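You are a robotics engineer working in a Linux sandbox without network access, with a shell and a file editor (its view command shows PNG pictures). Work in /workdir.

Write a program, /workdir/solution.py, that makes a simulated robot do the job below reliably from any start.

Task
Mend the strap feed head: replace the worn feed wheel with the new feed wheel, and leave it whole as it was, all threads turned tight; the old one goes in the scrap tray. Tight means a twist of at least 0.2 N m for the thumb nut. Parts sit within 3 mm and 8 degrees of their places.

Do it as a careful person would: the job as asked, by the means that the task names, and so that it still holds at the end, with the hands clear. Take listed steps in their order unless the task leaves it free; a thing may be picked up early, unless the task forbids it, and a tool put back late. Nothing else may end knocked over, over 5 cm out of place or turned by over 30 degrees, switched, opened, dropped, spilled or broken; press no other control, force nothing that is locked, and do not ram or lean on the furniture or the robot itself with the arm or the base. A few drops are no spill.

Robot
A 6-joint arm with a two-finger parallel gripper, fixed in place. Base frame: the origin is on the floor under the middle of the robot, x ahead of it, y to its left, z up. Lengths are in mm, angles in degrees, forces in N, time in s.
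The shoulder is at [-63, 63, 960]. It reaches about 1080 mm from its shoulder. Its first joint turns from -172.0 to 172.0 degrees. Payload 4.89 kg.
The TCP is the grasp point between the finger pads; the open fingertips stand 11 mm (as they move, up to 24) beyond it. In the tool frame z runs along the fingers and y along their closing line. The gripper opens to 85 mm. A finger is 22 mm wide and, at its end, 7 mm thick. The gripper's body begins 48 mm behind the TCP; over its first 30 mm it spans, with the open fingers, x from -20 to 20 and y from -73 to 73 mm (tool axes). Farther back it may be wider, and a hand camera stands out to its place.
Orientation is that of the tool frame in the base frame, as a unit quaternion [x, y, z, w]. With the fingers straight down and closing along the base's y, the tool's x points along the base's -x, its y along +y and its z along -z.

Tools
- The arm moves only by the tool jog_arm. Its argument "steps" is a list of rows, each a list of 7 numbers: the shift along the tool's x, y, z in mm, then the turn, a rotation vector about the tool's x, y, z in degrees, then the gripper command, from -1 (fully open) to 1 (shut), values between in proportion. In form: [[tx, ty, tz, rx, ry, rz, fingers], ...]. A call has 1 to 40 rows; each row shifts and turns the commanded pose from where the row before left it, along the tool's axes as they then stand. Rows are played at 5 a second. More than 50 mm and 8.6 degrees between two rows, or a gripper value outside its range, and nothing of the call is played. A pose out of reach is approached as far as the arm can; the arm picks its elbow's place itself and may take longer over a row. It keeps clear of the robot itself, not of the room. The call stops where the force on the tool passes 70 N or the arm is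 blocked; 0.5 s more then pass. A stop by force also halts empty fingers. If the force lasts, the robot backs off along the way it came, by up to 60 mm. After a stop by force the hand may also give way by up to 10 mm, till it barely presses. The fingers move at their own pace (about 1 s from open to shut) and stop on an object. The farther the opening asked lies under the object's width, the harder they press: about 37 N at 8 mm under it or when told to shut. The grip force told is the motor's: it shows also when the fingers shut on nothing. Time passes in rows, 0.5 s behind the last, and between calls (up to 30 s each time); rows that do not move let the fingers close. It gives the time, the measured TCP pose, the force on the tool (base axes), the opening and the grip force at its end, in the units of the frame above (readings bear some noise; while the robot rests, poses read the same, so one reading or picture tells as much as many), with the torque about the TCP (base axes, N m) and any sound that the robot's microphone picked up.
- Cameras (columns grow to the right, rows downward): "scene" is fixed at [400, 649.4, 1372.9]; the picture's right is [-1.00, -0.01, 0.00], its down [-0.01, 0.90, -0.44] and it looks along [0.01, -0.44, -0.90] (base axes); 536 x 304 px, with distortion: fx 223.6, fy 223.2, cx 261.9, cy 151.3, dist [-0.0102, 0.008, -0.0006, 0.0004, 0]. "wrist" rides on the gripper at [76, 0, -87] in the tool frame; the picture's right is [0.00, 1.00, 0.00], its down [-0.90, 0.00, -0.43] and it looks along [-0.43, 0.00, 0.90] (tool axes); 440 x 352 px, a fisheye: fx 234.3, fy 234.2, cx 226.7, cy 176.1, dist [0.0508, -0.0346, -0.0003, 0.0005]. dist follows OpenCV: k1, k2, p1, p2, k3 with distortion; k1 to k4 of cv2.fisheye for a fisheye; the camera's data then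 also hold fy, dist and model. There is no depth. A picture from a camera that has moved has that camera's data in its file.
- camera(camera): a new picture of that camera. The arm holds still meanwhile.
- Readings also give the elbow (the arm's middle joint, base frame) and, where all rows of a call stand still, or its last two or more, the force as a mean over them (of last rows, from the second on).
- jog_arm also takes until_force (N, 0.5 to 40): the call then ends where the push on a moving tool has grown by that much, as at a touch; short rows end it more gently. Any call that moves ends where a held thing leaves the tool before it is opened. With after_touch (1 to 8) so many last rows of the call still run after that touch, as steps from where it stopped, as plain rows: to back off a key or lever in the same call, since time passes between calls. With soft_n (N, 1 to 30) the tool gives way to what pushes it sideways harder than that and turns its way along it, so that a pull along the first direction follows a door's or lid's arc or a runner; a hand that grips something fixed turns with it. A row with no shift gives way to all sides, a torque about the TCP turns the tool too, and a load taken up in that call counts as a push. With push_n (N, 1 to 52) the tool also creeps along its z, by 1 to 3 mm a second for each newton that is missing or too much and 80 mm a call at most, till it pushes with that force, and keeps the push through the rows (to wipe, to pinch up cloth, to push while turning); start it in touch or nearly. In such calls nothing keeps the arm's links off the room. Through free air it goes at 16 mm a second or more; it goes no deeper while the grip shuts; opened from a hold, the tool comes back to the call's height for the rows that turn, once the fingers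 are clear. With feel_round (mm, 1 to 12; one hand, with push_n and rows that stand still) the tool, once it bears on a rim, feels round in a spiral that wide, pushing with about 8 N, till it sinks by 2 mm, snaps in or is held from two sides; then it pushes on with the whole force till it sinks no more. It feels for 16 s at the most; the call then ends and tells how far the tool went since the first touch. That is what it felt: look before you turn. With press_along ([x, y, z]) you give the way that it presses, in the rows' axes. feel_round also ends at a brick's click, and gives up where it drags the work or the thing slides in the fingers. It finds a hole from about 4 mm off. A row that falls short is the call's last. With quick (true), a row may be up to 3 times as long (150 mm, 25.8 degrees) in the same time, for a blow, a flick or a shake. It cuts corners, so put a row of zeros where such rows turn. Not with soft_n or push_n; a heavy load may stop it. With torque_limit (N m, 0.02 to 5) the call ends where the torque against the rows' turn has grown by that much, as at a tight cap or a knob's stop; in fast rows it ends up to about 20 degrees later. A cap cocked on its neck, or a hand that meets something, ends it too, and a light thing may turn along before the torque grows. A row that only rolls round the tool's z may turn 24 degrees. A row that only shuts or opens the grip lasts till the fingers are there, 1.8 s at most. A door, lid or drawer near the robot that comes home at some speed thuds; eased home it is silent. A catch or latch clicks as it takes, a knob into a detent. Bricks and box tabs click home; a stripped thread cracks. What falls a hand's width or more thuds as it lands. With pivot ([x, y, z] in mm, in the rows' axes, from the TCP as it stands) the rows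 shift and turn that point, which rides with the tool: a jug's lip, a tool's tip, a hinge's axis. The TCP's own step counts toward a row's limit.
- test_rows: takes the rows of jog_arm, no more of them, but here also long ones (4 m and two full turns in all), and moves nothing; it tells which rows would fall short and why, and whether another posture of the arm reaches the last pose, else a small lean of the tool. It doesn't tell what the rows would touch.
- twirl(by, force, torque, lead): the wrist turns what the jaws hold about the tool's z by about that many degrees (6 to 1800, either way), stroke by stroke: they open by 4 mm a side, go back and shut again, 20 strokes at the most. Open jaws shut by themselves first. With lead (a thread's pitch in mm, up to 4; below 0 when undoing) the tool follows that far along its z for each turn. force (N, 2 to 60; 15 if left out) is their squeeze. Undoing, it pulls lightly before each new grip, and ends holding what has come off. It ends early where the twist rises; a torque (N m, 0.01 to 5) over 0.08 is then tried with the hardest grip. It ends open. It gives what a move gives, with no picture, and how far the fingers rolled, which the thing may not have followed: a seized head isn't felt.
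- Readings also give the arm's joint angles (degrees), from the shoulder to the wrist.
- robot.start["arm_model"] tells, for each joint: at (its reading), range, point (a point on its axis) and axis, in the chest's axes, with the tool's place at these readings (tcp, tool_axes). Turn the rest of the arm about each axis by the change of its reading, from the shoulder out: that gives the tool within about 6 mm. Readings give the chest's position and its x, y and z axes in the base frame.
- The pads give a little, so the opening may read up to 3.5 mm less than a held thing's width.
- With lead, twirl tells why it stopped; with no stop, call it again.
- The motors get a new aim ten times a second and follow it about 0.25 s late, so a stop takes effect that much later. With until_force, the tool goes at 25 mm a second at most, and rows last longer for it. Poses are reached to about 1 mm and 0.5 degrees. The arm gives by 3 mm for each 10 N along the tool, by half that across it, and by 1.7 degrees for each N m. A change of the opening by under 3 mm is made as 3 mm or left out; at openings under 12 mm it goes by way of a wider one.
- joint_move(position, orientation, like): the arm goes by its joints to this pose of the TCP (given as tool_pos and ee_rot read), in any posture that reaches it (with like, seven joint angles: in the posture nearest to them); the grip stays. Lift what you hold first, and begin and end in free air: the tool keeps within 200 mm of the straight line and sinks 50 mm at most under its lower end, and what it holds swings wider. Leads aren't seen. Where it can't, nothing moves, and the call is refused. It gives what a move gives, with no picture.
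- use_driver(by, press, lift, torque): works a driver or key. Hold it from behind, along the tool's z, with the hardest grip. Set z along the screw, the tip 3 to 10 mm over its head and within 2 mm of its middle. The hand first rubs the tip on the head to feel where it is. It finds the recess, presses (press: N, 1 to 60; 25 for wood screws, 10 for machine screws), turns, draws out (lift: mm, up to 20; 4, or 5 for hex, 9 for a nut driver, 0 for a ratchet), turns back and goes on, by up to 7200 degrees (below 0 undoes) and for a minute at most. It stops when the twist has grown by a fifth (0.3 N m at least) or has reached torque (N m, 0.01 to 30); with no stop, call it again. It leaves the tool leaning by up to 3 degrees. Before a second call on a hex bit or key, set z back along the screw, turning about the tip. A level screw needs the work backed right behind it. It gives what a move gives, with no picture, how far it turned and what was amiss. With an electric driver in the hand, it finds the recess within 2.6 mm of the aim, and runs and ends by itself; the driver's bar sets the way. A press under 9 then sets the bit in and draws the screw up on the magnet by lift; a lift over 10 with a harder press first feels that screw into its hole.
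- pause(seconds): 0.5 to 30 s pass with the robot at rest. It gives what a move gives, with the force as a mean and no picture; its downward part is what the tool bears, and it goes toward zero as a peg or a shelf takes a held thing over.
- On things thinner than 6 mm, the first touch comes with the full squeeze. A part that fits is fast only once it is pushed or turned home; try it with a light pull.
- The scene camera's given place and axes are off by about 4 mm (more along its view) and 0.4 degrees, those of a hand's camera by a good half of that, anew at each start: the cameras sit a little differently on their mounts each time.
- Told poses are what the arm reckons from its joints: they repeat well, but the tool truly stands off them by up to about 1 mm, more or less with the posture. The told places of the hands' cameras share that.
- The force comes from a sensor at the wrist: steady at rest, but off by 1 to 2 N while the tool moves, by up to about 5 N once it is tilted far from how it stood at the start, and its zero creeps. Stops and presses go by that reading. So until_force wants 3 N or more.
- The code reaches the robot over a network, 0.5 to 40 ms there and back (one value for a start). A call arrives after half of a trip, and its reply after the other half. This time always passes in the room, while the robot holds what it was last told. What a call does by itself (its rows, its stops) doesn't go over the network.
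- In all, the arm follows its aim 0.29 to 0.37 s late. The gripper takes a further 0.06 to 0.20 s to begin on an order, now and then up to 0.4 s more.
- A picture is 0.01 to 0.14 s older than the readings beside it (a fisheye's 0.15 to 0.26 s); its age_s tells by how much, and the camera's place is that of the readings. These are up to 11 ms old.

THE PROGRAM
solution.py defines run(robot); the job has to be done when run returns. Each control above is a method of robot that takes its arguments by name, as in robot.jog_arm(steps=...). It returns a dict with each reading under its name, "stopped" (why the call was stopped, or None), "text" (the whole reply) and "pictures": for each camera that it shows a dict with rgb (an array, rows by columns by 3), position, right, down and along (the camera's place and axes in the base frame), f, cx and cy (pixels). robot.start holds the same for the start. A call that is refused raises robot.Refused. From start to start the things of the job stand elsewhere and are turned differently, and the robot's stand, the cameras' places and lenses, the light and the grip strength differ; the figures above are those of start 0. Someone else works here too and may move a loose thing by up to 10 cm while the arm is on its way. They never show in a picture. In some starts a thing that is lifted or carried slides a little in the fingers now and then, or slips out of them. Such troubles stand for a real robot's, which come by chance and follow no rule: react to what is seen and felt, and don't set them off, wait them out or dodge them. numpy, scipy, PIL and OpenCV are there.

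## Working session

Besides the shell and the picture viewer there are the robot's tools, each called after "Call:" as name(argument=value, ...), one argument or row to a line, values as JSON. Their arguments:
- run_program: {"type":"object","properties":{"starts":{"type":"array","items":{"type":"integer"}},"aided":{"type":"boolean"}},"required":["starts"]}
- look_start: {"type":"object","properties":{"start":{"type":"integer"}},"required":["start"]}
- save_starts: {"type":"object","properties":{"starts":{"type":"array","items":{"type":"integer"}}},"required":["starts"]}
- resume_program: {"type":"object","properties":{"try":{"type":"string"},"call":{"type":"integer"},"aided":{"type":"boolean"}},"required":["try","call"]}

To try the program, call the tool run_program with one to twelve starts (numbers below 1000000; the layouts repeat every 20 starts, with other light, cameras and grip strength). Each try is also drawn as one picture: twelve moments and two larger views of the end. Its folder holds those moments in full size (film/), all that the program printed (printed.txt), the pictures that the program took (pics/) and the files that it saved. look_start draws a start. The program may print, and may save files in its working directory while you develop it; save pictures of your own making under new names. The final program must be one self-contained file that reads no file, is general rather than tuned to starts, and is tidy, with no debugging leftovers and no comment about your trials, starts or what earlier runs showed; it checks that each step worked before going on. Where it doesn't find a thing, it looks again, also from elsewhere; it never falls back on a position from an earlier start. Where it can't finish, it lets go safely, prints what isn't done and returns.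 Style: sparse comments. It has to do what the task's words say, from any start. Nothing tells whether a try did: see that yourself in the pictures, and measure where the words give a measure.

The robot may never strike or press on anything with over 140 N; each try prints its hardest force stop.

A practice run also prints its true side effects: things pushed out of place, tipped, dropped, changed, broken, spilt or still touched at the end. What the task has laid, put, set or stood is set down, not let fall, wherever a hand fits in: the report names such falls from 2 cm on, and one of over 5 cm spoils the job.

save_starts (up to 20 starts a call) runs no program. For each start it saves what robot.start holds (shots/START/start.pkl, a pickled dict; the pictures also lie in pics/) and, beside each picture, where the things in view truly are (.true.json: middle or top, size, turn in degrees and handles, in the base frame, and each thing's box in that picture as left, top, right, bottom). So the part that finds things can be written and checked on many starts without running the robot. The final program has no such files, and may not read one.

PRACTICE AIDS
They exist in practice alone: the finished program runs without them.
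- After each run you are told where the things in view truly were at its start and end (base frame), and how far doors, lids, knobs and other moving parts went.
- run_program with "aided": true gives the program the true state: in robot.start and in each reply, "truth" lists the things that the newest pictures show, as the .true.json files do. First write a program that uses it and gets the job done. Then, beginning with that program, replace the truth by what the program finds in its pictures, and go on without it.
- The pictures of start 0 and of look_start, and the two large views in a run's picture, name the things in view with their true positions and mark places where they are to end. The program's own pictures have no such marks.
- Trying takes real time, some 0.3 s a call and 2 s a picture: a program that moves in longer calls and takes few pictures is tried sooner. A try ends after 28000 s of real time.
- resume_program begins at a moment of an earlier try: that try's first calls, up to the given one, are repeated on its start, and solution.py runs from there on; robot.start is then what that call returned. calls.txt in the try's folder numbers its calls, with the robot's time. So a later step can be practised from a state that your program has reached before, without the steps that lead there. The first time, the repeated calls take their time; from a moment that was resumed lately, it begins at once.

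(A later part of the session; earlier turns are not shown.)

Call:
run_program(
  starts=[0,2,7,9,12,13,14,19],
  aided=true,
)

```text
start 0: the program ran to its end; ended at 58 s after 58 calls; force stops 0; side effects: none; picture: runs/013_start0/film.png
truly, at the start (base frame, mm): feed wheel middle [636.0, 614.0, 750.0], turned 87.0 degrees; guard middle [615.0, 350.0, 816.0], turned -90.0 degrees; shaft cap middle [629.0, 350.0, 791.0], turned -90.0 degrees; thumb nut middle [629.0, 432.0, 817.0], turned -90.0 degrees; thumb nut middle [629.0, 268.0, 817.0], turned -90.0 degrees; worn feed wheel middle [629.0, 350.0, 773.0], turned -90.0 degrees; scrap tray top [498.0, 118.0, 744.0], turned -100.0 degrees
truly, at the end (base frame, mm): feed wheel middle [636.0, 614.0, 750.0], turned 87.0 degrees; guard middle [615.0, 350.0, 816.0], turned -90.0 degrees; shaft cap middle [629.0, 350.0, 791.0], turned -90.0 degrees; thumb nut middle [629.0, 432.0, 817.0], turned -90.0 degrees; thumb nut middle [629.0, 268.0, 817.0], turned -90.0 degrees; worn feed wheel middle [629.0, 350.0, 773.0], turned -90.0 degrees; scrap tray top [498.0, 118.0, 744.0], turned -100.0 degrees
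ean force: [0.25, -0.07, -0.1]']
view [0, -82, 850, -90] t 36.6 p [629.5, 268.2, 850.0] rpy [ -0.    0.2 -90.3] F [0.1, -0.3, 0.0] M [0.05, 0.01, 0.0] gap 85.2 0.0 j 103.1 stop 
     ['mean force: [-0.01, -0.37, -0.09]']
view [0, 0, 900, 0] t 40.4 p [628.6, 349.8, 900.8] rpy [ 0.1 -0.1 -0. ] F [0.4, -0.4, -0.2] M [0.06, 0.05, 0.0] gap 85.2 0.1 j 20.0 stop 
     ['mean force: [0.21, -0.38, 0.03]']
view [0, 0, 900, 0] t 44.8 p [634.1, 613.3, 899.2] rpy [ 0.  -0.1  0. ] F [0.2, 0.0, 0.2] M [-0.01, 0.04, -0.01] gap 85.2 0.0 j 37.7 stop 
     ['mean force: [-0.01, -0.42, -0.28]']
view [0, 0, 820, 0] t 46.7 p [636.6, 614.4, 820.8] rpy [ 0.1 -0.1 -0. ] F [0.2, 0.0, 0.0] M [-0.01, 0.02, 0.01] gap 85.2 0.0 j 37.6 stop 
     ['mean force: [0.14, 0.0, 0.02]']
corr t 47.5 p [635.6, 614.3, 819.5] rpy [ 0.1 -0.1 -0. ] F [0.0, -0.1, 0.5] M [0.0, 0.01, -0.01] gap 85.2 0.0 j 37.7 stop 
corr t 48.4 p [636.5, 613.3, 819.7] rpy [ 0.1 -0.1 -0. ] F [-0.1, -0.2, 0.2] M [0.02, -0.01, 0.01] gap 85.2 0.0 j 37.6 stop 
corr t 49.2 p [635.5, 614.3, 819.6] rpy [ 0.  -0.1  0. ] F [0.1, -0.2, 0.0] M [0.03, 0.03, 0.01] gap 85.2 0.1 j 37.7 stop 
corr t 50.0 p [636.7, 614.5, 820.6] rpy [ 0.  -0.1  0. ] F [0.1, -0.6, -0.3] M [0.06, 0.02, 0.02] gap 85.2 0.0 j 37.6 stop 
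corr t 50.8 p [635.5, 613.3, 819.8] rpy [ 0.1 -0.1 -0. ] F [-0.1, -0.4, 0.0] M [0.05, -0.01, 0.01] gap 85.2 0.1 j 37.6 stop 
corr t 51.6 p [635.6, 614.3, 819.8] rpy [ 0.  -0.1  0. ] F [0.1, -0.2, -0.2] M [0.02, 0.02, 0.01] gap 85.2 0.0 j 37.7 stop 
small t 52.5 p [635.6, 614.3, 819.7] rpy [ 0.1 -0.1 -0. ] F [0.1, -0.2, 0.0] M [0.02, 0.02, 0.0] gap 85.2 0.1 j 37.7 stop 
small t 53.3 p [635.6, 614.3, 819.7] rpy [ 0.1 -0.1 -0. ] F [-0.1, 0.0, 0.0] M [-0.01, -0.01, 0.0] gap 85.2 0.1 j 37.7 stop 
small t 54.1 p [635.6, 614.3, 819.7] rpy [ 0.1 -0.1 -0. ] F [0.3, -0.2, -0.1] M [0.02, 0.04, 0.01] gap 85.2 0.0 j 37.7 stop 
small t 54.9 p [634.7, 614.1, 820.5] rpy [ 0.1 -0.1 -0. ] F [0.2, -0.1, -0.1] M [0.02, 0.04, -0.01] gap 85.2 0.1 j 37.7 stop 
small t 55.8 p [634.9, 614.1, 820.4] rpy [ 0.1 -0.1 -0. ] F [0.1, -0.1, -0.2] M [0.02, 0.03, 0.01] gap 85.2 0.0 j 37.7 stop 
small t 56.6 p [634.9, 614.1, 820.4] rpy [ 0.1 -0.1 -0. ] F [0.1, -0.1, 0.0] M [0.02, 0.02, 0.01] gap 85.2 0.0 j 37.7 stop 
small t 57.4 p [633.7, 614.4, 820.3] rpy [ 0.1 -0.1 -0. ] F [0.3, 0.1, -0.4] M [-0.01, 0.05, 0.0] gap 85.2 0.1 j 37.7 stop 
small t 58.2 p [633.7, 614.4, 820.3] rpy [ 0.1 -0.1 -0. ] F [0.3, 0.2, -0.1] M [-0.03, 0.04, 0.01] gap 85.2 0.1 j 37.7 stop

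start 2: the program ran to its end; ended at 61 s after 58 calls; force stops 0; side effects: none; picture: runs/013_start2/film.png
truly, at the start (base frame, mm): feed wheel middle [748.0, -160.0, 750.0], turned -82.0 degrees; guard middle [647.0, -364.0, 816.0], turned -135.0 degrees; shaft cap middle [657.0, -374.0, 791.0], turned -135.0 degrees; thumb nut middle [715.0, -316.0, 817.0], turned -135.0 degrees; thumb nut middle [599.0, -432.0, 817.0], turned -135.0 degrees; worn feed wheel middle [657.0, -374.0, 773.0], turned -135.0 degrees; scrap tray top [416.0, -425.0, 744.0], turned -100.0 degrees; scrap tray middle [416.0, -425.0, 757.0], turned -100.0 degrees
truly, at the end (base frame, mm): feed wheel middle [748.0, -160.0, 750.0], turned -82.0 degrees; guard middle [647.0, -364.0, 816.0], turned -135.0 degrees; shaft cap middle [657.0, -374.0, 791.0], turned -135.0 degrees; thumb nut middle [715.0, -316.0, 817.0], turned -135.0 degrees; thumb nut middle [599.0, -432.0, 817.0], turned -135.0 degrees; worn feed wheel middle [657.0, -374.0, 773.0], turned -135.0 degrees; scrap tray top [416.0, -425.0, 744.0], turned -100.0 degrees; scrap tray middle [416.0, -425.0, 757.0], turned -100.0 degrees; leaflet middle [818.0, -606.0, 873.0], turned -116.0 degrees
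y [   0.     0.1 -135.1] F [-0.2, 0.6, 0.5] M [-0.09, -0.03, 0.01] gap 85.3 0.2 j 85.1 stop 
     ['mean force: [-0.27, 0.37, 0.43]']
view [0, 0, 900, 0] t 44.3 p [657.5, -373.8, 899.7] rpy [ -0.3  -0.2 -45.2] F [-0.7, 0.6, -0.7] M [-0.1, -0.1, 0.01] gap 85.3 0.0 j 2.3 stop 
     ['mean force: [-0.48, 0.93, -0.67]']
view [0, 0, 900, 0] t 47.0 p [746.6, -160.3, 899.7] rpy [  0.    0.  -44.7] F [-0.6, 0.0, 0.9] M [-0.01, -0.09, -0.01] gap 85.3 0.1 j 20.6 stop 
     ['mean force: [-0.8, 0.0, 0.79]']
view [0, 0, 820, 0] t 48.9 p [747.9, -159.7, 820.1] rpy [ -0.    0.1 -45.2] F [-0.9, 1.1, 0.3] M [-0.16, -0.12, 0.0] gap 85.3 0.0 j 21.2 stop 
     ['mean force: [-0.81, 0.93, 0.39]']
corr t 49.7 p [747.9, -159.7, 820.1] rpy [ -0.    0.1 -45.2] F [-0.9, 1.2, 0.4] M [-0.17, -0.11, 0.01] gap 85.3 0.0 j 21.2 stop 
corr t 50.6 p [747.9, -159.7, 820.1] rpy [ -0.    0.1 -45.2] F [-0.9, 1.0, 0.4] M [-0.15, -0.12, 0.01] gap 85.3 0.0 j 21.2 stop 
corr t 51.4 p [747.9, -160.7, 820.1] rpy [ -0.    0.1 -45.2] F [-0.2, 1.2, 0.4] M [-0.17, -0.02, 0.0] gap 85.3 0.0 j 21.1 stop 
corr t 52.3 p [748.0, -159.8, 820.2] rpy [ -0.    0.1 -45.2] F [-1.0, 0.7, 0.9] M [-0.1, -0.15, 0.03] gap 85.3 0.0 j 21.2 stop 
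corr t 53.1 p [748.0, -159.8, 820.2] rpy [ -0.    0.1 -45.2] F [-1.0, 1.0, 0.7] M [-0.13, -0.14, 0.03] gap 85.3 0.1 j 21.2 stop 
corr t 54.0 p [748.9, -160.0, 819.5] rpy [ -0.    0.1 -45.2] F [-0.4, 0.7, 0.3] M [-0.11, -0.06, 0.01] gap 85.3 0.0 j 21.2 stop 
small t 54.8 p [748.9, -160.1, 819.5] rpy [ -0.    0.1 -45.2] F [-0.2, 1.0, 0.0] M [-0.14, -0.03, 0.01] gap 85.3 0.0 j 21.2 stop 
small t 55.7 p [748.1, -159.9, 819.4] rpy [ -0.    0.1 -45.2] F [-0.8, 0.3, 0.0] M [-0.05, -0.12, 0.01] gap 85.3 0.0 j 21.2 stop 
small t 56.5 p [748.1, -159.8, 819.3] rpy [ -0.    0.1 -45.2] F [-0.8, 0.4, 0.0] M [-0.05, -0.11, 0.01] gap 85.3 0.0 j 21.2 stop 
small t 57.4 p [748.1, -159.0, 819.2] rpy [ -0.    0.1 -45.2] F [-1.5, 0.5, -0.3] M [-0.06, -0.21, 0.01] gap 85.3 0.1 j 21.3 stop 
small t 58.2 p [748.1, -158.9, 819.3] rpy [ -0.    0.1 -45.2] F [-1.3, 0.9, -0.2] M [-0.11, -0.19, 0.02] gap 85.3 0.1 j 21.2 stop 
small t 59.0 p [747.2, -158.9, 819.2] rpy [ -0.    0.1 -45.2] F [-0.5, 0.4, 0.1] M [-0.05, -0.09, 0.01] gap 85.3 0.0 j 21.2 stop 
small t 59.9 p [747.2, -158.9, 819.3] rpy [ -0.    0.1 -45.2] F [-0.5, 0.6, 0.1] M [-0.09, -0.08, 0.01] gap 85.3 0.0 j 21.2 stop 
small t 60.7 p [747.2, -158.9, 819.3] rpy [ -0.    0.1 -45.2] F [-0.3, 0.4, 0.1] M [-0.06, -0.06, 0.01] gap 85.3 0.0 j 21.2 stop

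start 7: the program ran to its end; ended at 59 s after 58 calls; force stops 0; side effects: none; picture: runs/013_start7/film.png
truly, at the start (base frame, mm): feed wheel middle [669.0, -47.0, 750.0], turned -47.0 degrees; guard middle [647.0, -364.0, 816.0], turned -135.0 degrees; thumb nut middle [715.0, -316.0, 817.0], turned -135.0 degrees; thumb nut middle [599.0, -432.0, 817.0], turned -135.0 degrees; worn feed wheel middle [657.0, -374.0, 773.0], turned -135.0 degrees; scrap tray top [379.0, -474.0, 744.0], turned -126.0 degrees; scrap tray middle [379.0, -474.0, 757.0], turned -126.0 degrees
truly, at the end (base frame, mm): feed wheel middle [669.0, -47.0, 750.0], turned -47.0 degrees; guard middle [647.0, -364.0, 816.0], turned -135.0 degrees; thumb nut middle [715.0, -316.0, 817.0], turned -135.0 degrees; thumb nut middle [599.0, -432.0, 817.0], turned -135.0 degrees; worn feed wheel middle [657.0, -374.0, 773.0], turned -135.0 degrees; scrap tray top [379.0, -474.0, 744.0], turned -126.0 degrees
-432.1, 850.2] rpy [   0.2   -0.1 -134.7] F [-0.5, 0.3, 0.1] M [-0.03, -0.07, -0.01] gap 85.2 0.0 j 84.8 stop 
     ['mean force: [-0.57, 0.36, 0.06]']
view [0, 0, 900, 0] t 40.8 p [656.9, -374.6, 899.7] rpy [  0.    0.3 -45.2] F [-0.7, 0.0, -0.1] M [0.01, -0.11, -0.02] gap 85.2 0.1 j 2.2 stop 
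     ['mean force: [-0.73, -0.04, -0.15]']
view [0, 0, 900, 0] t 44.0 p [669.6, -47.4, 900.5] rpy [  0.    0.3 -45.2] F [-0.2, -0.1, 0.1] M [0.02, -0.05, -0.01] gap 85.2 0.0 j 28.1 stop 
     ['mean force: [-0.18, 0.05, -0.08]']
view [0, 0, 820, 0] t 46.1 p [668.9, -46.8, 820.0] rpy [  0.1  -0.2 -44.7] F [-0.5, 0.6, 0.2] M [-0.09, -0.07, 0.0] gap 85.2 0.1 j 27.6 stop 
     ['mean force: [-0.51, 0.57, 0.22]']
corr t 47.0 p [668.9, -46.8, 820.0] rpy [  0.1  -0.2 -44.7] F [-0.4, 0.5, 0.2] M [-0.07, -0.06, 0.0] gap 85.2 0.1 j 27.6 stop 
corr t 47.9 p [668.9, -46.8, 820.0] rpy [  0.1  -0.2 -44.7] F [-0.4, 0.4, 0.2] M [-0.05, -0.05, 0.0] gap 85.2 0.0 j 27.6 stop 
corr t 48.8 p [669.7, -47.5, 820.4] rpy [  0.1  -0.2 -44.7] F [-0.5, 0.5, 0.0] M [-0.07, -0.08, 0.0] gap 85.2 0.0 j 27.6 stop 
corr t 49.7 p [668.7, -47.0, 819.2] rpy [  0.1  -0.2 -44.7] F [-0.3, 0.1, 0.1] M [-0.02, -0.05, 0.0] gap 85.2 0.0 j 27.6 stop 
corr t 50.6 p [668.7, -47.0, 820.3] rpy [  0.1  -0.2 -44.7] F [-0.3, 0.2, 0.1] M [-0.01, -0.05, -0.01] gap 85.2 0.0 j 27.6 stop 
corr t 51.5 p [668.8, -47.0, 820.3] rpy [  0.1  -0.2 -44.7] F [-0.3, 0.2, 0.3] M [-0.03, -0.05, 0.0] gap 85.2 0.0 j 27.6 stop 
small t 52.4 p [668.8, -47.0, 820.3] rpy [  0.1  -0.2 -44.7] F [-0.3, 0.1, 0.1] M [0.0, -0.06, -0.01] gap 85.2 0.0 j 27.6 stop 
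small t 53.3 p [668.8, -47.0, 820.3] rpy [  0.1  -0.2 -44.7] F [-0.1, 0.2, 0.4] M [-0.02, -0.01, 0.0] gap 85.2 0.0 j 27.6 stop 
small t 54.2 p [668.8, -47.0, 820.3] rpy [  0.1  -0.2 -44.7] F [-0.4, 0.4, 0.0] M [-0.05, -0.07, -0.01] gap 85.2 0.0 j 27.6 stop 
small t 55.1 p [668.1, -46.3, 820.4] rpy [  0.1  -0.2 -44.7] F [-0.3, 0.5, 0.2] M [-0.06, -0.04, 0.01] gap 85.2 0.0 j 27.7 stop 
small t 56.0 p [668.1, -46.4, 820.4] rpy [  0.1  -0.2 -44.7] F [-0.4, 0.4, 0.5] M [-0.06, -0.06, 0.0] gap 85.2 0.1 j 27.7 stop 
small t 56.9 p [668.1, -46.4, 820.4] rpy [  0.1  -0.2 -44.7] F [-0.4, 0.6, 0.4] M [-0.07, -0.06, 0.0] gap 85.2 0.0 j 27.7 stop 
small t 57.8 p [667.9, -45.3, 820.0] rpy [  0.1  -0.2 -44.7] F [0.0, -0.1, 0.1] M [0.01, -0.01, -0.01] gap 85.2 0.2 j 27.7 stop 
small t 58.7 p [667.9, -45.4, 820.0] rpy [  0.1  -0.2 -44.7] F [-0.2, 0.0, 0.2] M [-0.01, -0.03, 0.0] gap 85.2 0.0 j 27.7 stop

start 9: the program ran to its end; ended at 60 s after 58 calls; force stops 0; side effects: none; picture: runs/013_start9/film.png
truly, at the start (base frame, mm): feed wheel middle [653.0, -472.0, 750.0], turned 149.0 degrees; guard middle [300.0, -615.0, 816.0], turned 180.0 degrees; shaft cap middle [300.0, -629.0, 791.0], turned 180.0 degrees; thumb nut middle [382.0, -629.0, 817.0], turned -180.0 degrees; thumb nut middle [218.0, -629.0, 817.0], turned -180.0 degrees; worn feed wheel middle [300.0, -629.0, 773.0], turned -180.0 degrees; scrap tray top [16.0, -575.0, 744.0], turned -155.0 degrees
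truly, at the end (base frame, mm): feed wheel middle [653.0, -472.0, 750.0], turned 149.0 degrees; guard middle [300.0, -615.0, 816.0], turned 180.0 degrees; shaft cap middle [300.0, -629.0, 791.0], turned 180.0 degrees; thumb nut middle [382.0, -629.0, 817.0], turned -180.0 degrees; thumb nut middle [218.0, -629.0, 817.0], turned -180.0 degrees; worn feed wheel middle [300.0, -629.0, 773.0], turned -180.0 degrees; scrap tray top [16.0, -575.0, 744.0], turned -155.0 degrees
[218.6, -628.9, 850.2] rpy [  -0.1    0.  -179.8] F [0.1, 0.1, -0.1] M [-0.01, 0.03, 0.02] gap 85.2 0.0 j 92.0 stop 
     ['mean force: [0.32, 0.08, -0.25]']
view [0, 0, 900, 0] t 40.9 p [299.6, -628.3, 900.5] rpy [ -0.2  -0.  -90.2] F [0.1, 0.4, -0.6] M [-0.08, 0.01, 0.01] gap 85.2 0.2 j 9.6 stop 
     ['mean force: [-0.01, 0.25, -0.46]']
view [0, 0, 900, 0] t 45.9 p [652.9, -471.9, 900.0] rpy [  0.2   0.1 -89.8] F [0.5, 0.3, -0.6] M [-0.05, 0.07, 0.01] gap 85.2 0.0 j 41.0 stop 
     ['mean force: [0.19, -0.04, -0.32]']
view [0, 0, 820, 0] t 47.8 p [652.9, -471.6, 820.4] rpy [ -0.1  -0.2 -90.3] F [0.4, 0.5, 0.4] M [-0.07, 0.06, 0.01] gap 85.2 0.1 j 41.7 stop 
     ['mean force: [0.42, 0.36, -0.04]']
corr t 48.8 p [653.2, -473.2, 819.4] rpy [ -0.1  -0.1 -90.3] F [0.3, 0.0, 0.0] M [-0.01, 0.05, 0.02] gap 85.2 0.1 j 41.6 stop 
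corr t 49.6 p [652.8, -471.8, 820.3] rpy [ -0.1  -0.2 -90.3] F [0.3, 0.5, -0.3] M [-0.08, 0.03, 0.0] gap 85.2 0.0 j 41.7 stop 
corr t 50.5 p [652.8, -471.8, 820.2] rpy [ -0.1  -0.2 -90.3] F [0.2, -0.1, -0.3] M [0.0, 0.03, 0.0] gap 85.2 0.1 j 41.7 stop 
corr t 51.3 p [652.8, -471.8, 820.2] rpy [ -0.1  -0.2 -90.3] F [0.1, -0.1, -0.5] M [0.01, 0.0, 0.0] gap 85.2 0.1 j 41.7 stop 
corr t 52.1 p [653.5, -472.1, 820.2] rpy [ -0.1  -0.1 -90.3] F [0.1, 0.1, -0.5] M [-0.03, 0.03, 0.0] gap 85.2 0.1 j 41.7 stop 
corr t 52.9 p [652.9, -472.0, 820.3] rpy [ -0.1  -0.2 -90.3] F [0.1, 0.3, -0.5] M [-0.05, 0.02, 0.0] gap 85.2 0.1 j 41.7 stop 
small t 53.8 p [652.9, -471.9, 820.2] rpy [ -0.1  -0.2 -90.3] F [-0.1, 0.6, -0.2] M [-0.09, -0.03, 0.0] gap 85.2 0.0 j 41.7 stop 
small t 54.6 p [652.9, -471.9, 820.2] rpy [ -0.1  -0.2 -90.3] F [0.1, 0.5, -0.3] M [-0.08, 0.01, 0.0] gap 85.2 0.1 j 41.7 stop 
small t 55.4 p [652.9, -471.9, 820.2] rpy [ -0.1  -0.2 -90.3] F [0.3, 0.6, -0.3] M [-0.09, 0.05, 0.0] gap 85.2 0.0 j 41.7 stop 
small t 56.2 p [653.4, -471.0, 819.4] rpy [ -0.1  -0.2 -90.3] F [0.0, 0.1, -0.3] M [-0.03, 0.0, 0.01] gap 85.2 0.2 j 41.7 stop 
small t 57.1 p [653.4, -471.1, 819.5] rpy [ -0.1  -0.2 -90.3] F [-0.4, 0.5, -0.1] M [-0.07, -0.06, 0.0] gap 85.2 0.0 j 41.7 stop 
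small t 57.9 p [652.5, -470.4, 819.3] rpy [ -0.1  -0.2 -90.3] F [0.8, 0.6, -0.4] M [-0.08, 0.1, 0.01] gap 85.2 0.1 j 41.7 stop 
small t 58.7 p [653.1, -469.6, 819.1] rpy [ -0.1  -0.2 -90.3] F [0.3, 0.1, -0.3] M [-0.01, 0.04, 0.01] gap 85.2 0.0 j 41.8 stop 
small t 59.5 p [653.1, -469.6, 819.2] rpy [ -0.1  -0.2 -90.3] F [0.6, 0.0, -0.2] M [-0.01, 0.08, 0.01] gap 85.2 0.1 j 41.8 stop

start 12: the program ran to its end; ended at 59 s after 58 calls; force stops 0; side effects: none; picture: runs/013_start12/film.png
truly, at the start (base frame, mm): feed wheel middle [688.0, 427.0, 750.0], turned 105.0 degrees; guard middle [615.0, 250.0, 816.0], turned -90.0 degrees; shaft cap middle [629.0, 250.0, 791.0], turned -90.0 degrees; thumb nut middle [629.0, 332.0, 817.0], turned -90.0 degrees; thumb nut middle [629.0, 168.0, 817.0], turned -90.0 degrees; worn feed wheel middle [629.0, 250.0, 773.0], turned -90.0 degrees; scrap tray top [602.0, -56.0, 744.0], turned -88.0 degrees; scrap tray middle [602.0, -56.0, 757.0], turned -88.0 degrees
truly, at the end (base frame, mm): feed wheel middle [688.0, 427.0, 750.0], turned 105.0 degrees; guard middle [615.0, 250.0, 816.0], turned -90.0 degrees; shaft cap middle [629.0, 250.0, 791.0], turned -90.0 degrees; thumb nut middle [629.0, 332.0, 817.0], turned -90.0 degrees; thumb nut middle [629.0, 168.0, 817.0], turned -90.0 degrees; worn feed wheel middle [629.0, 250.0, 773.0], turned -90.0 degrees; scrap tray top [602.0, -56.0, 744.0], turned -88.0 degrees; leaflet middle [921.0, 298.0, 873.0], turned -92.0 degrees
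op 
     ['mean force: [-0.17, 0.03, 0.15]']
view [0, -82, 850, -90] t 37.5 p [629.5, 167.7, 849.6] rpy [ -0.1  -0.2 -90. ] F [-0.3, 0.2, 0.1] M [-0.03, -0.04, 0.0] gap 85.0 0.1 j 93.4 stop 
     ['mean force: [-0.2, 0.2, 0.06]']
view [0, 0, 900, 0] t 41.5 p [628.7, 249.8, 900.3] rpy [ 0.  -0.1 -0.1] F [-0.2, 0.0, 0.0] M [0.01, -0.05, -0.01] gap 85.0 0.0 j 11.4 stop 
     ['mean force: [-0.09, -0.03, 0.16]']
view [0, 0, 900, 0] t 44.1 p [687.5, 427.1, 900.2] rpy [ 0.  -0.1 -0.1] F [-0.5, -0.1, 0.1] M [0.02, -0.1, 0.01] gap 85.0 0.0 j 24.2 stop 
     ['mean force: [-0.25, -0.14, 0.18]']
view [0, 0, 820, 0] t 46.1 p [687.7, 427.4, 819.9] rpy [ 0.5  0.3 -0.1] F [-0.3, 0.5, 0.2] M [-0.05, -0.03, 0.01] gap 85.0 0.0 j 24.0 stop 
     ['mean force: [-0.15, 0.49, 0.27]']
corr t 47.0 p [688.2, 426.5, 819.9] rpy [ 0.5  0.3 -0.1] F [0.0, 0.1, 0.1] M [-0.01, -0.01, 0.01] gap 85.0 0.2 j 23.9 stop 
corr t 47.9 p [687.7, 427.6, 819.9] rpy [ 0.5  0.3 -0.1] F [0.2, -0.1, 0.1] M [0.02, 0.03, 0.0] gap 85.0 0.0 j 24.0 stop 
corr t 48.8 p [688.3, 426.4, 819.9] rpy [ 0.5  0.3 -0.1] F [0.0, 0.6, 0.3] M [-0.08, 0.0, 0.0] gap 85.0 0.1 j 24.0 stop 
corr t 49.7 p [687.8, 427.4, 820.8] rpy [ 0.5  0.3 -0.1] F [0.0, 0.1, 0.4] M [-0.01, -0.01, -0.01] gap 85.0 0.0 j 24.0 stop 
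corr t 50.6 p [688.3, 426.6, 819.9] rpy [ 0.5  0.3 -0.1] F [0.2, 0.1, 0.2] M [0.0, 0.03, 0.0] gap 85.0 0.2 j 24.0 stop 
corr t 51.5 p [687.8, 427.2, 819.7] rpy [ 0.5  0.3 -0.1] F [0.4, 0.1, 0.2] M [-0.01, 0.05, 0.01] gap 85.0 0.1 j 24.0 stop 
small t 52.4 p [687.8, 427.2, 819.7] rpy [ 0.5  0.3 -0.1] F [0.4, 0.1, 0.1] M [-0.01, 0.05, 0.01] gap 85.0 0.0 j 24.0 stop 
small t 53.2 p [687.8, 427.2, 819.7] rpy [ 0.5  0.3 -0.1] F [0.2, 0.1, 0.1] M [0.01, 0.02, 0.01] gap 85.0 0.0 j 24.0 stop 
small t 54.1 p [687.8, 427.2, 819.7] rpy [ 0.5  0.3 -0.1] F [0.5, 0.3, 0.2] M [-0.03, 0.08, 0.01] gap 85.0 0.0 j 24.0 stop 
small t 55.0 p [687.8, 427.2, 819.7] rpy [ 0.5  0.3 -0.1] F [0.3, -0.1, -0.1] M [0.02, 0.05, 0.0] gap 85.0 0.1 j 24.0 stop 
small t 55.9 p [686.7, 427.5, 820.0] rpy [ 0.5  0.3 -0.1] F [-0.1, 0.2, -0.2] M [-0.01, -0.01, 0.01] gap 85.0 0.0 j 24.1 stop 
small t 56.8 p [686.5, 427.8, 819.9] rpy [ 0.5  0.3 -0.1] F [0.0, 0.1, 0.4] M [-0.01, 0.0, 0.0] gap 85.0 0.0 j 24.1 stop 
small t 57.7 p [686.5, 427.8, 820.0] rpy [ 0.5  0.3 -0.1] F [0.0, 0.5, 0.3] M [-0.06, -0.01, 0.0] gap 85.0 0.0 j 24.1 stop 
small t 58.6 p [685.7, 427.6, 820.0] rpy [ 0.5  0.3 -0.1] F [0.3, -0.1, 0.3] M [0.02, 0.04, 0.0] gap 85.0 0.0 j 24.1 stop

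start 13: the program ran to its end; ended at 56 s after 58 calls; force stops 0; side effects: none; picture: runs/013_start13/film.png
truly, at the start (base frame, mm): feed wheel middle [791.0, -295.0, 750.0], turned -14.0 degrees; guard middle [612.0, -399.0, 816.0], turned -135.0 degrees; shaft cap middle [622.0, -409.0, 791.0], turned -135.0 degrees; thumb nut middle [680.0, -351.0, 817.0], turned -135.0 degrees; thumb nut middle [564.0, -467.0, 817.0], turned -135.0 degrees; worn feed wheel middle [622.0, -409.0, 773.0], turned -135.0 degrees; scrap tray top [434.0, -615.0, 744.0], turned -159.0 degrees; scrap tray middle [434.0, -615.0, 757.0], turned -159.0 degrees; leaflet middle [733.0, -670.0, 873.0], turned -139.0 degrees
truly, at the end (base frame, mm): feed wheel middle [791.0, -295.0, 750.0], turned -14.0 degrees; guard middle [612.0, -399.0, 816.0], turned -135.0 degrees; shaft cap middle [622.0, -409.0, 791.0], turned -135.0 degrees; thumb nut middle [680.0, -351.0, 817.0], turned -135.0 degrees; worn feed wheel middle [622.0, -409.0, 773.0], turned -135.0 degrees; leaflet middle [733.0, -670.0, 873.0], turned -139.0 degrees
w [0, -82, 850, -90] t 35.8 p [564.2, -466.8, 850.3] rpy [  -0.    -0.1 -134.8] F [-0.3, -0.2, -0.9] M [0.01, -0.06, 0.02] gap 85.1 0.1 j 80.9 stop 
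     ['mean force: [-0.3, -0.33, -0.82]']
view [0, 0, 900, 0] t 39.8 p [622.2, -409.6, 899.8] rpy [  0.    0.  -45.1] F [-0.2, -0.5, 0.0] M [0.07, -0.04, -0.01] gap 85.1 0.0 j -2.0 stop 
     ['mean force: [-0.34, -0.5, -0.1]']
view [0, 0, 900, 0] t 42.3 p [790.7, -294.0, 899.9] rpy [  0.   0. -45.] F [-0.6, 0.0, -0.7] M [0.0, -0.1, 0.0] gap 85.1 0.2 j 13.4 stop 
     ['mean force: [-0.57, -0.2, -0.67]']
view [0, 0, 820, 0] t 44.2 p [791.0, -295.6, 819.6] rpy [  0.   0. -45.] F [-0.8, -0.1, 0.0] M [0.0, -0.12, 0.0] gap 85.1 0.0 j 13.3 stop 
     ['mean force: [-0.7, -0.15, -0.08]']
corr t 45.1 p [791.0, -295.6, 819.6] rpy [  0.   0. -45.] F [-0.8, -0.3, -0.1] M [0.04, -0.11, 0.0] gap 85.1 0.1 j 13.3 stop 
corr t 46.0 p [791.0, -294.6, 820.8] rpy [  0.   0. -45.] F [-0.3, -0.6, -0.7] M [0.1, -0.03, 0.01] gap 85.1 0.1 j 13.4 stop 
corr t 46.8 p [791.1, -294.5, 819.8] rpy [  0.   0. -45.] F [0.3, 0.3, -0.6] M [-0.03, 0.04, 0.04] gap 85.1 0.1 j 13.4 stop 
corr t 47.7 p [790.9, -295.3, 819.9] rpy [  0.   0. -45.] F [0.4, 0.3, -0.5] M [-0.04, 0.04, 0.03] gap 85.1 0.0 j 13.3 stop 
corr t 48.5 p [790.9, -295.3, 819.8] rpy [  0.   0. -45.] F [0.3, 0.2, -0.2] M [-0.02, 0.03, 0.03] gap 85.1 0.2 j 13.3 stop 
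corr t 49.4 p [791.0, -294.5, 819.7] rpy [  0.   0. -45.] F [0.4, -0.2, -0.2] M [0.04, 0.06, 0.02] gap 85.1 0.0 j 13.4 stop 
small t 50.2 p [791.0, -294.5, 819.7] rpy [  0.   0. -45.] F [0.2, -0.1, -0.1] M [0.03, 0.03, 0.02] gap 85.1 0.1 j 13.4 stop 
small t 51.1 p [790.9, -294.5, 819.7] rpy [  0.   0. -45.] F [0.4, -0.1, 0.0] M [0.04, 0.05, 0.02] gap 85.1 0.0 j 13.4 stop 
small t 51.9 p [790.9, -294.5, 819.7] rpy [  0.   0. -45.] F [0.3, -0.3, -0.1] M [0.06, 0.04, 0.02] gap 85.1 0.1 j 13.4 stop 
small t 52.8 p [790.2, -294.3, 820.1] rpy [  0.   0. -45.] F [-0.3, -0.1, -0.7] M [0.02, -0.04, 0.01] gap 85.1 0.0 j 13.4 stop 
small t 53.6 p [790.2, -294.3, 820.2] rpy [  0.   0. -45.] F [-0.3, -0.2, -0.6] M [0.04, -0.05, 0.01] gap 85.1 0.1 j 13.4 stop 
small t 54.5 p [790.2, -294.3, 820.2] rpy [  0.   0. -45.] F [-0.4, -0.2, -0.4] M [0.03, -0.06, 0.01] gap 85.1 0.0 j 13.4 stop 
small t 55.3 p [789.8, -293.0, 820.5] rpy [  0.   0. -45.] F [-0.1, -0.1, -0.3] M [0.01, -0.02, 0.0] gap 85.1 0.0 j 13.5 stop 
small t 56.1 p [789.7, -293.0, 820.3] rpy [  0.   0. -45.] F [0.1, 0.0, -0.5] M [0.0, 0.0, 0.0] gap 85.1 0.0 j 13.5 stop

start 14: the program ran to its end; ended at 57 s after 58 calls; force stops 0; side effects: none; picture: runs/013_start14/film.png
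truly, at the start (base frame, mm): feed wheel middle [783.0, -200.0, 750.0], turned -97.0 degrees; guard middle [647.0, -364.0, 816.0], turned -135.0 degrees; shaft cap middle [657.0, -374.0, 791.0], turned -135.0 degrees; thumb nut middle [715.0, -316.0, 817.0], turned -135.0 degrees; thumb nut middle [599.0, -432.0, 817.0], turned -135.0 degrees; worn feed wheel middle [657.0, -374.0, 773.0], turned -135.0 degrees; scrap tray top [394.0, -439.0, 744.0], turned -121.0 degrees; scrap tray middle [394.0, -439.0, 757.0], turned -121.0 degrees
truly, at the end (base frame, mm): feed wheel middle [783.0, -200.0, 750.0], turned -97.0 degrees; guard middle [647.0, -364.0, 816.0], turned -135.0 degrees; shaft cap middle [657.0, -374.0, 791.0], turned -135.0 degrees; thumb nut middle [715.0, -316.0, 817.0], turned -135.0 degrees; thumb nut middle [599.0, -432.0, 817.0], turned -135.0 degrees; worn feed wheel middle [657.0, -374.0, 773.0], turned -135.0 degrees; scrap tray top [394.0, -439.0, 744.0], turned -121.0 degrees; leaflet middle [909.0, -538.0, 873.0], turned -139.0 degrees
1, 850.3] rpy [  -0.1    0.  -135. ] F [-0.3, 0.2, -0.1] M [-0.02, -0.03, -0.01] gap 85.1 0.0 j 85.1 stop 
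     ['mean force: [-0.2, 0.04, -0.07]']
view [0, 0, 900, 0] t 39.6 p [657.1, -374.6, 899.2] rpy [  0.   -0.1 -44.8] F [-0.6, -0.1, 0.5] M [0.0, -0.08, 0.0] gap 85.1 0.0 j 1.8 stop 
     ['mean force: [-0.53, 0.14, 0.43]']
view [0, 0, 900, 0] t 43.9 p [783.3, -200.3, 900.3] rpy [  0.1   0.3 -45.4] F [-0.5, 0.0, 0.5] M [0.01, -0.07, 0.01] gap 85.1 0.0 j 19.6 stop 
     ['mean force: [-0.47, 0.15, 0.07]']
view [0, 0, 820, 0] t 45.7 p [783.4, -200.3, 820.3] rpy [ -0.1  -0.1 -44.9] F [-0.9, 0.2, 0.3] M [-0.03, -0.13, 0.01] gap 85.1 0.1 j 19.2 stop 
     ['mean force: [-0.95, 0.33, 0.27]']
corr t 46.6 p [782.5, -200.2, 820.1] rpy [ -0.1  -0.1 -44.9] F [-0.7, 0.2, 0.6] M [-0.03, -0.08, 0.01] gap 85.1 0.1 j 19.1 stop 
corr t 47.4 p [783.4, -200.2, 819.2] rpy [ -0.1  -0.1 -44.9] F [-1.1, -0.1, 0.8] M [0.02, -0.15, 0.01] gap 85.1 0.0 j 19.2 stop 
corr t 48.3 p [782.6, -199.1, 820.2] rpy [ -0.1  -0.1 -44.9] F [-0.7, -0.2, 0.2] M [0.04, -0.1, 0.0] gap 85.1 0.1 j 19.2 stop 
corr t 49.1 p [783.5, -200.6, 820.1] rpy [ -0.1  -0.1 -44.9] F [-0.3, -0.4, 0.9] M [0.06, -0.03, 0.01] gap 85.1 0.1 j 19.1 stop 
corr t 49.9 p [782.6, -199.5, 820.2] rpy [ -0.1  -0.1 -44.9] F [-0.1, -0.5, 0.4] M [0.08, 0.0, 0.0] gap 85.1 0.0 j 19.2 stop 
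corr t 50.8 p [782.6, -199.7, 820.0] rpy [ -0.1  -0.1 -44.9] F [-0.3, -0.7, 0.3] M [0.1, -0.03, 0.0] gap 85.1 0.1 j 19.2 stop 
small t 51.6 p [782.6, -199.7, 820.0] rpy [ -0.1  -0.1 -44.9] F [-0.4, -0.4, 0.5] M [0.06, -0.05, 0.0] gap 85.1 0.0 j 19.2 stop 
small t 52.5 p [782.6, -199.7, 820.0] rpy [ -0.1  -0.1 -44.9] F [-0.6, -0.8, 0.8] M [0.13, -0.08, 0.0] gap 85.1 0.0 j 19.2 stop 
small t 53.3 p [782.6, -199.7, 820.0] rpy [ -0.1  -0.1 -44.9] F [-0.5, -0.4, 0.6] M [0.07, -0.05, -0.01] gap 85.1 0.1 j 19.2 stop 
small t 54.1 p [782.6, -199.7, 820.0] rpy [ -0.1  -0.1 -44.9] F [-0.4, -0.5, 0.7] M [0.08, -0.05, 0.0] gap 85.1 0.1 j 19.2 stop 
small t 55.0 p [781.6, -199.6, 820.2] rpy [ -0.1  -0.1 -44.9] F [-0.1, -0.4, 0.1] M [0.06, 0.01, 0.0] gap 85.1 0.1 j 19.2 stop 
small t 55.8 p [781.6, -199.5, 820.1] rpy [ -0.1  -0.1 -44.9] F [-0.4, -0.6, 0.6] M [0.09, -0.04, 0.0] gap 85.1 0.2 j 19.2 stop 
small t 56.6 p [781.6, -198.6, 820.1] rpy [ -0.1  -0.1 -44.9] F [-0.9, -0.5, 1.0] M [0.08, -0.11, 0.0] gap 85.1 0.1 j 19.2 stop 
small t 57.5 p [781.6, -198.7, 820.1] rpy [ -0.1  -0.1 -44.9] F [-0.3, -0.2, 0.4] M [0.03, -0.05, 0.01] gap 85.1 0.1 j 19.2 stop

start 19: the program ran to its end; ended at 55 s after 58 calls; force stops 0; side effects: none; picture: runs/013_start19/film.png
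truly, at the start (base frame, mm): feed wheel middle [960.0, -276.0, 750.0], turned -26.0 degrees; guard middle [753.0, -329.0, 816.0], turned -135.0 degrees; shaft cap middle [763.0, -338.0, 791.0], turned -135.0 degrees; thumb nut middle [821.0, -280.0, 817.0], turned -135.0 degrees; thumb nut middle [705.0, -396.0, 817.0], turned -135.0 degrees; worn feed wheel middle [763.0, -338.0, 773.0], turned -135.0 degrees; scrap tray top [549.0, -530.0, 744.0], turned -147.0 degrees; scrap tray middle [549.0, -530.0, 757.0], turned -147.0 degrees
truly, at the end (base frame, mm): feed wheel middle [960.0, -276.0, 750.0], turned -26.0 degrees; guard middle [753.0, -329.0, 816.0], turned -135.0 degrees; shaft cap middle [763.0, -338.0, 791.0], turned -135.0 degrees; thumb nut middle [821.0, -280.0, 817.0], turned -135.0 degrees; thumb nut middle [705.0, -396.0, 817.0], turned -135.0 degrees; worn feed wheel middle [763.0, -338.0, 773.0], turned -135.0 degrees; scrap tray top [549.0, -530.0, 744.0], turned -147.0 degrees; leaflet middle [1012.0, -553.0, 873.0], turned -136.0 degrees
w 1: joint 3 at its end (1 is at the shoulder); short by 28.0 mm and 0.0 degrees)']
corr t 45.2 p [931.6, -281.6, 868.7] rpy [  0.5  -0.5 -44.8] F [0.1, -0.1, 0.5] M [0.05, 0.03, -0.04] gap 85.3 0.1 j 18.5 stop 
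     ['out of reach, approached as far as the arm can: row 1 (row 1: joint 3 at its end (1 is at the shoulder); short by 23.0 mm and 0.0 degrees)']
corr t 46.0 p [935.5, -280.1, 860.0] rpy [  0.5  -1.  -44.8] F [-0.1, -0.2, -0.1] M [0.02, -0.03, 0.02] gap 85.3 0.1 j 18.7 stop 
     ['out of reach, approached as far as the arm can: row 1 (row 1: joint 3 at its end (1 is at the shoulder); short by 19.0 mm and 0.0 degrees)']
corr t 46.9 p [939.1, -278.9, 849.4] rpy [  0.6  -1.1 -44.8] F [-0.4, 0.1, 0.2] M [-0.02, -0.05, 0.0] gap 85.3 0.1 j 18.8 stop 
     ['out of reach, approached as far as the arm can: row 1 (row 1: joint 3 at its end (1 is at the shoulder); short by 13.0 mm and 0.0 degrees)']
corr t 47.7 p [941.4, -277.6, 844.1] rpy [  0.7  -1.4 -44.8] F [-0.1, 0.0, 0.4] M [-0.02, -0.01, 0.0] gap 85.3 0.1 j 18.9 stop 
     ['out of reach, approached as far as the arm can: row 1 (row 1: joint 3 at its end (1 is at the shoulder); short by 31.0 mm and 0.0 degrees)']
corr t 48.5 p [943.0, -277.0, 840.3] rpy [  1.2  -1.4 -44.9] F [-0.3, -0.2, 0.7] M [0.02, -0.04, 0.0] gap 85.3 0.0 j 18.9 stop 
     ['out of reach, approached as far as the arm can: row 1 (row 1: joint 3 at its end (1 is at the shoulder); short by 26.0 mm and 0.0 degrees)']
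small t 49.4 p [943.0, -277.0, 840.4] rpy [  1.2  -1.4 -44.9] F [-0.2, 0.0, 0.3] M [0.01, -0.03, 0.01] gap 85.3 0.1 j 18.9 stop 
small t 50.2 p [943.0, -277.0, 840.4] rpy [  1.2  -1.4 -44.9] F [-0.2, -0.2, 0.7] M [0.03, -0.03, 0.0] gap 85.3 0.1 j 18.9 stop 
small t 51.0 p [942.7, -276.4, 840.4] rpy [  1.1  -1.3 -44.8] F [-0.4, -0.1, 0.4] M [0.04, -0.04, -0.01] gap 85.3 0.1 j 18.9 stop 
small t 51.9 p [942.6, -276.4, 840.2] rpy [  1.1  -1.3 -44.8] F [-0.5, -0.2, 0.5] M [0.04, -0.07, -0.01] gap 85.3 0.1 j 18.9 stop 
small t 52.7 p [942.6, -276.4, 840.2] rpy [  1.1  -1.3 -44.8] F [-0.6, 0.0, 0.4] M [0.01, -0.08, -0.01] gap 85.3 0.0 j 18.9 stop 
small t 53.8 p [941.5, -275.6, 840.9] rpy [  1.1  -1.5 -44.8] F [0.4, 0.6, 0.0] M [-0.06, 0.08, -0.01] gap 85.3 0.0 j 19.0 stop 
small t 54.6 p [941.9, -275.7, 840.7] rpy [  1.1  -1.7 -44.8] F [0.3, 0.0, -0.3] M [0.01, 0.06, 0.01] gap 85.3 0.1 j 19.0 stop 
small t 55.5 p [941.9, -275.7, 840.7] rpy [  1.1  -1.7 -44.8] F [0.3, 0.5, 0.2] M [-0.06, 0.08, 0.0] gap 85.3 0.0 j 19.0 stop
```

```bash
cd /workdir; ls runs; cat runs/013_start0/printed.txt | grep -v "mean force" | cut -c1-150
```

```text
002_start1
003_start3
004_start3
005_start3
006_start3
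007_start3
008_start3
009_start3
010_start3
011_start3
012_start3
013_start0
013_start12
013_start13
013_start14
013_start19
013_start2
013_start7
013_start9
view [-20, 0, 1080, 0] t 6.1 p [608.5, 350.2, 1080.1] rpy [0.  0.1 0. ] F [-0.5, 0.0, -0.4] M [0.01, -0.06, 0.01] gap 85.2 0.1 j 20.7 stop 
view [-170, 0, 1080, 0] t 8.3 p [459.4, 350.3, 1078.7] rpy [ 0.  -0.5 -0.1] F [0.2, -0.3, -0.1] M [0.05, 0.04, 0.01] gap 85.2 0.1 j 26.8 stop 
view [30, 0, 900, 0] t 11.0 p [658.7, 350.7, 899.6] rpy [-0.2  0.1 -0.1] F [-0.3, -0.1, -0.1] M [0.01, -0.05, 0.0] gap 85.2 0.0 j 19.4 stop 
view [0, 0, 900, -90] t 14.9 p [628.1, 350.1, 899.9] rpy [ -0.1   0.2 -90. ] F [0.3, -0.2, -0.1] M [0.03, 0.04, 0.0] gap 85.2 0.0 j 110.0 stop 
view [0, 82, 850, -90] t 16.9 p [628.7, 431.7, 849.6] rpy [ -0.2   0.3 -90. ] F [0.0, -0.4, 0.0] M [0.04, 0.0, 0.0] gap 85.2 0.0 j 116.3 stop 
view [0, 82, 850, 0] t 20.8 p [628.6, 431.6, 850.0] rpy [ 0.   0.  -0.1] F [-0.1, 0.0, 0.2] M [0.0, -0.02, 0.0] gap 85.2 0.1 j 26.4 stop 
view [0, 82, 850, 90] t 24.6 p [628.9, 431.8, 850.0] rpy [-0.2  0.1 90.3] F [0.3, -0.3, -0.4] M [0.04, 0.05, 0.01] gap 85.2 0.0 j -63.9 stop 
view [0, 0, 900, 90] t 26.8 p [628.7, 350.3, 900.3] rpy [-0.   0.2 89.8] F [0.1, 0.1, -0.6] M [-0.01, 0.02, 0.0] gap 85.2 0.1 j -69.8 stop 
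view [0, -82, 850, 90] t 28.9 p [629.1, 268.2, 849.7] rpy [ 0.1  0.1 89.8] F [-0.1, 0.3, -0.1] M [-0.05, -0.01, 0.0] gap 85.2 0.0 j -77.0 stop 
view [0, -82, 850, 0] t 32.7 p [629.6, 268.0, 849.7] rpy [-0.1  0.1  0.3] F [0.2, -0.1, -0.2] M [0.01, 0.02, -0.01] gap 85.2 0.2 j 12.6 stop 
view [0, -82, 850, -90] t 36.6 p [629.5, 268.2, 850.0] rpy [ -0.    0.2 -90.3] F [0.1, -0.3, 0.0] M [0.05, 0.01, 0.0] gap 85.2 0.0 j 103.1 stop 
view [0, 0, 900, 0] t 40.4 p [628.6, 349.8, 900.8] rpy [ 0.1 -0.1 -0. ] F [0.4, -0.4, -0.2] M [0.06, 0.05, 0.0] gap 85.2 0.1 j 20.0 stop 
view [0, 0, 900, 0] t 44.8 p [634.1, 613.3, 899.2] rpy [ 0.  -0.1  0. ] F [0.2, 0.0, 0.2] M [-0.01, 0.04, -0.01] gap 85.2 0.0 j 37.7 stop 
view [0, 0, 820, 0] t 46.7 p [636.6, 614.4, 820.8] rpy [ 0.1 -0.1 -0. ] F [0.2, 0.0, 0.0] M [-0.01, 0.02, 0.01] gap 85.2 0.0 j 37.6 stop 
corr t 47.5 p [635.6, 614.3, 819.5] rpy [ 0.1 -0.1 -0. ] F [0.0, -0.1, 0.5] M [0.0, 0.01, -0.01] gap 85.2 0.0 j 37.7 stop 
corr t 48.4 p [636.5, 613.3, 819.7] rpy [ 0.1 -0.1 -0. ] F [-0.1, -0.2, 0.2] M [0.02, -0.01, 0.01] gap 85.2 0.0 j 37.6 stop 
corr t 49.2 p [635.5, 614.3, 819.6] rpy [ 0.  -0.1  0. ] F [0.1, -0.2, 0.0] M [0.03, 0.03, 0.01] gap 85.2 0.1 j 37.7 stop 
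corr t 50.0 p [636.7, 614.5, 820.6] rpy [ 0.  -0.1  0. ] F [0.1, -0.6, -0.3] M [0.06, 0.02, 0.02] gap 85.2 0.0 j 37.6 stop 
corr t 50.8 p [635.5, 613.3, 819.8] rpy [ 0.1 -0.1 -0. ] F [-0.1, -0.4, 0.0] M [0.05, -0.01, 0.01] gap 85.2 0.1 j 37.6 stop 
corr t 51.6 p [635.6, 614.3, 819.8] rpy [ 0.  -0.1  0. ] F [0.1, -0.2, -0.2] M [0.02, 0.02, 0.01] gap 85.2 0.0 j 37.7 stop 
small t 52.5 p [635.6, 614.3, 819.7] rpy [ 0.1 -0.1 -0. ] F [0.1, -0.2, 0.0] M [0.02, 0.02, 0.0] gap 85.2 0.1 j 37.7 stop 
small t 53.3 p [635.6, 614.3, 819.7] rpy [ 0.1 -0.1 -0. ] F [-0.1, 0.0, 0.0] M [-0.01, -0.01, 0.0] gap 85.2 0.1 j 37.7 stop 
small t 54.1 p [635.6, 614.3, 819.7] rpy [ 0.1 -0.1 -0. ] F [0.3, -0.2, -0.1] M [0.02, 0.04, 0.01] gap 85.2 0.0 j 37.7 stop 
small t 54.9 p [634.7, 614.1, 820.5] rpy [ 0.1 -0.1 -0. ] F [0.2, -0.1, -0.1] M [0.02, 0.04, -0.01] gap 85.2 0.1 j 37.7 stop 
small t 55.8 p [634.9, 614.1, 820.4] rpy [ 0.1 -0.1 -0. ] F [0.1, -0.1, -0.2] M [0.02, 0.03, 0.01] gap 85.2 0.0 j 37.7 stop 
small t 56.6 p [634.9, 614.1, 820.4] rpy [ 0.1 -0.1 -0. ] F [0.1, -0.1, 0.0] M [0.02, 0.02, 0.01] gap 85.2 0.0 j 37.7 stop 
small t 57.4 p [633.7, 614.4, 820.3] rpy [ 0.1 -0.1 -0. ] F [0.3, 0.1, -0.4] M [-0.01, 0.05, 0.0] gap 85.2 0.1 j 37.7 stop 
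small t 58.2 p [633.7, 614.4, 820.3] rpy [ 0.1 -0.1 -0. ] F [0.3, 0.2, -0.1] M [-0.03, 0.04, 0.01] gap 85.2 0.1 j 37.7 stop 
```

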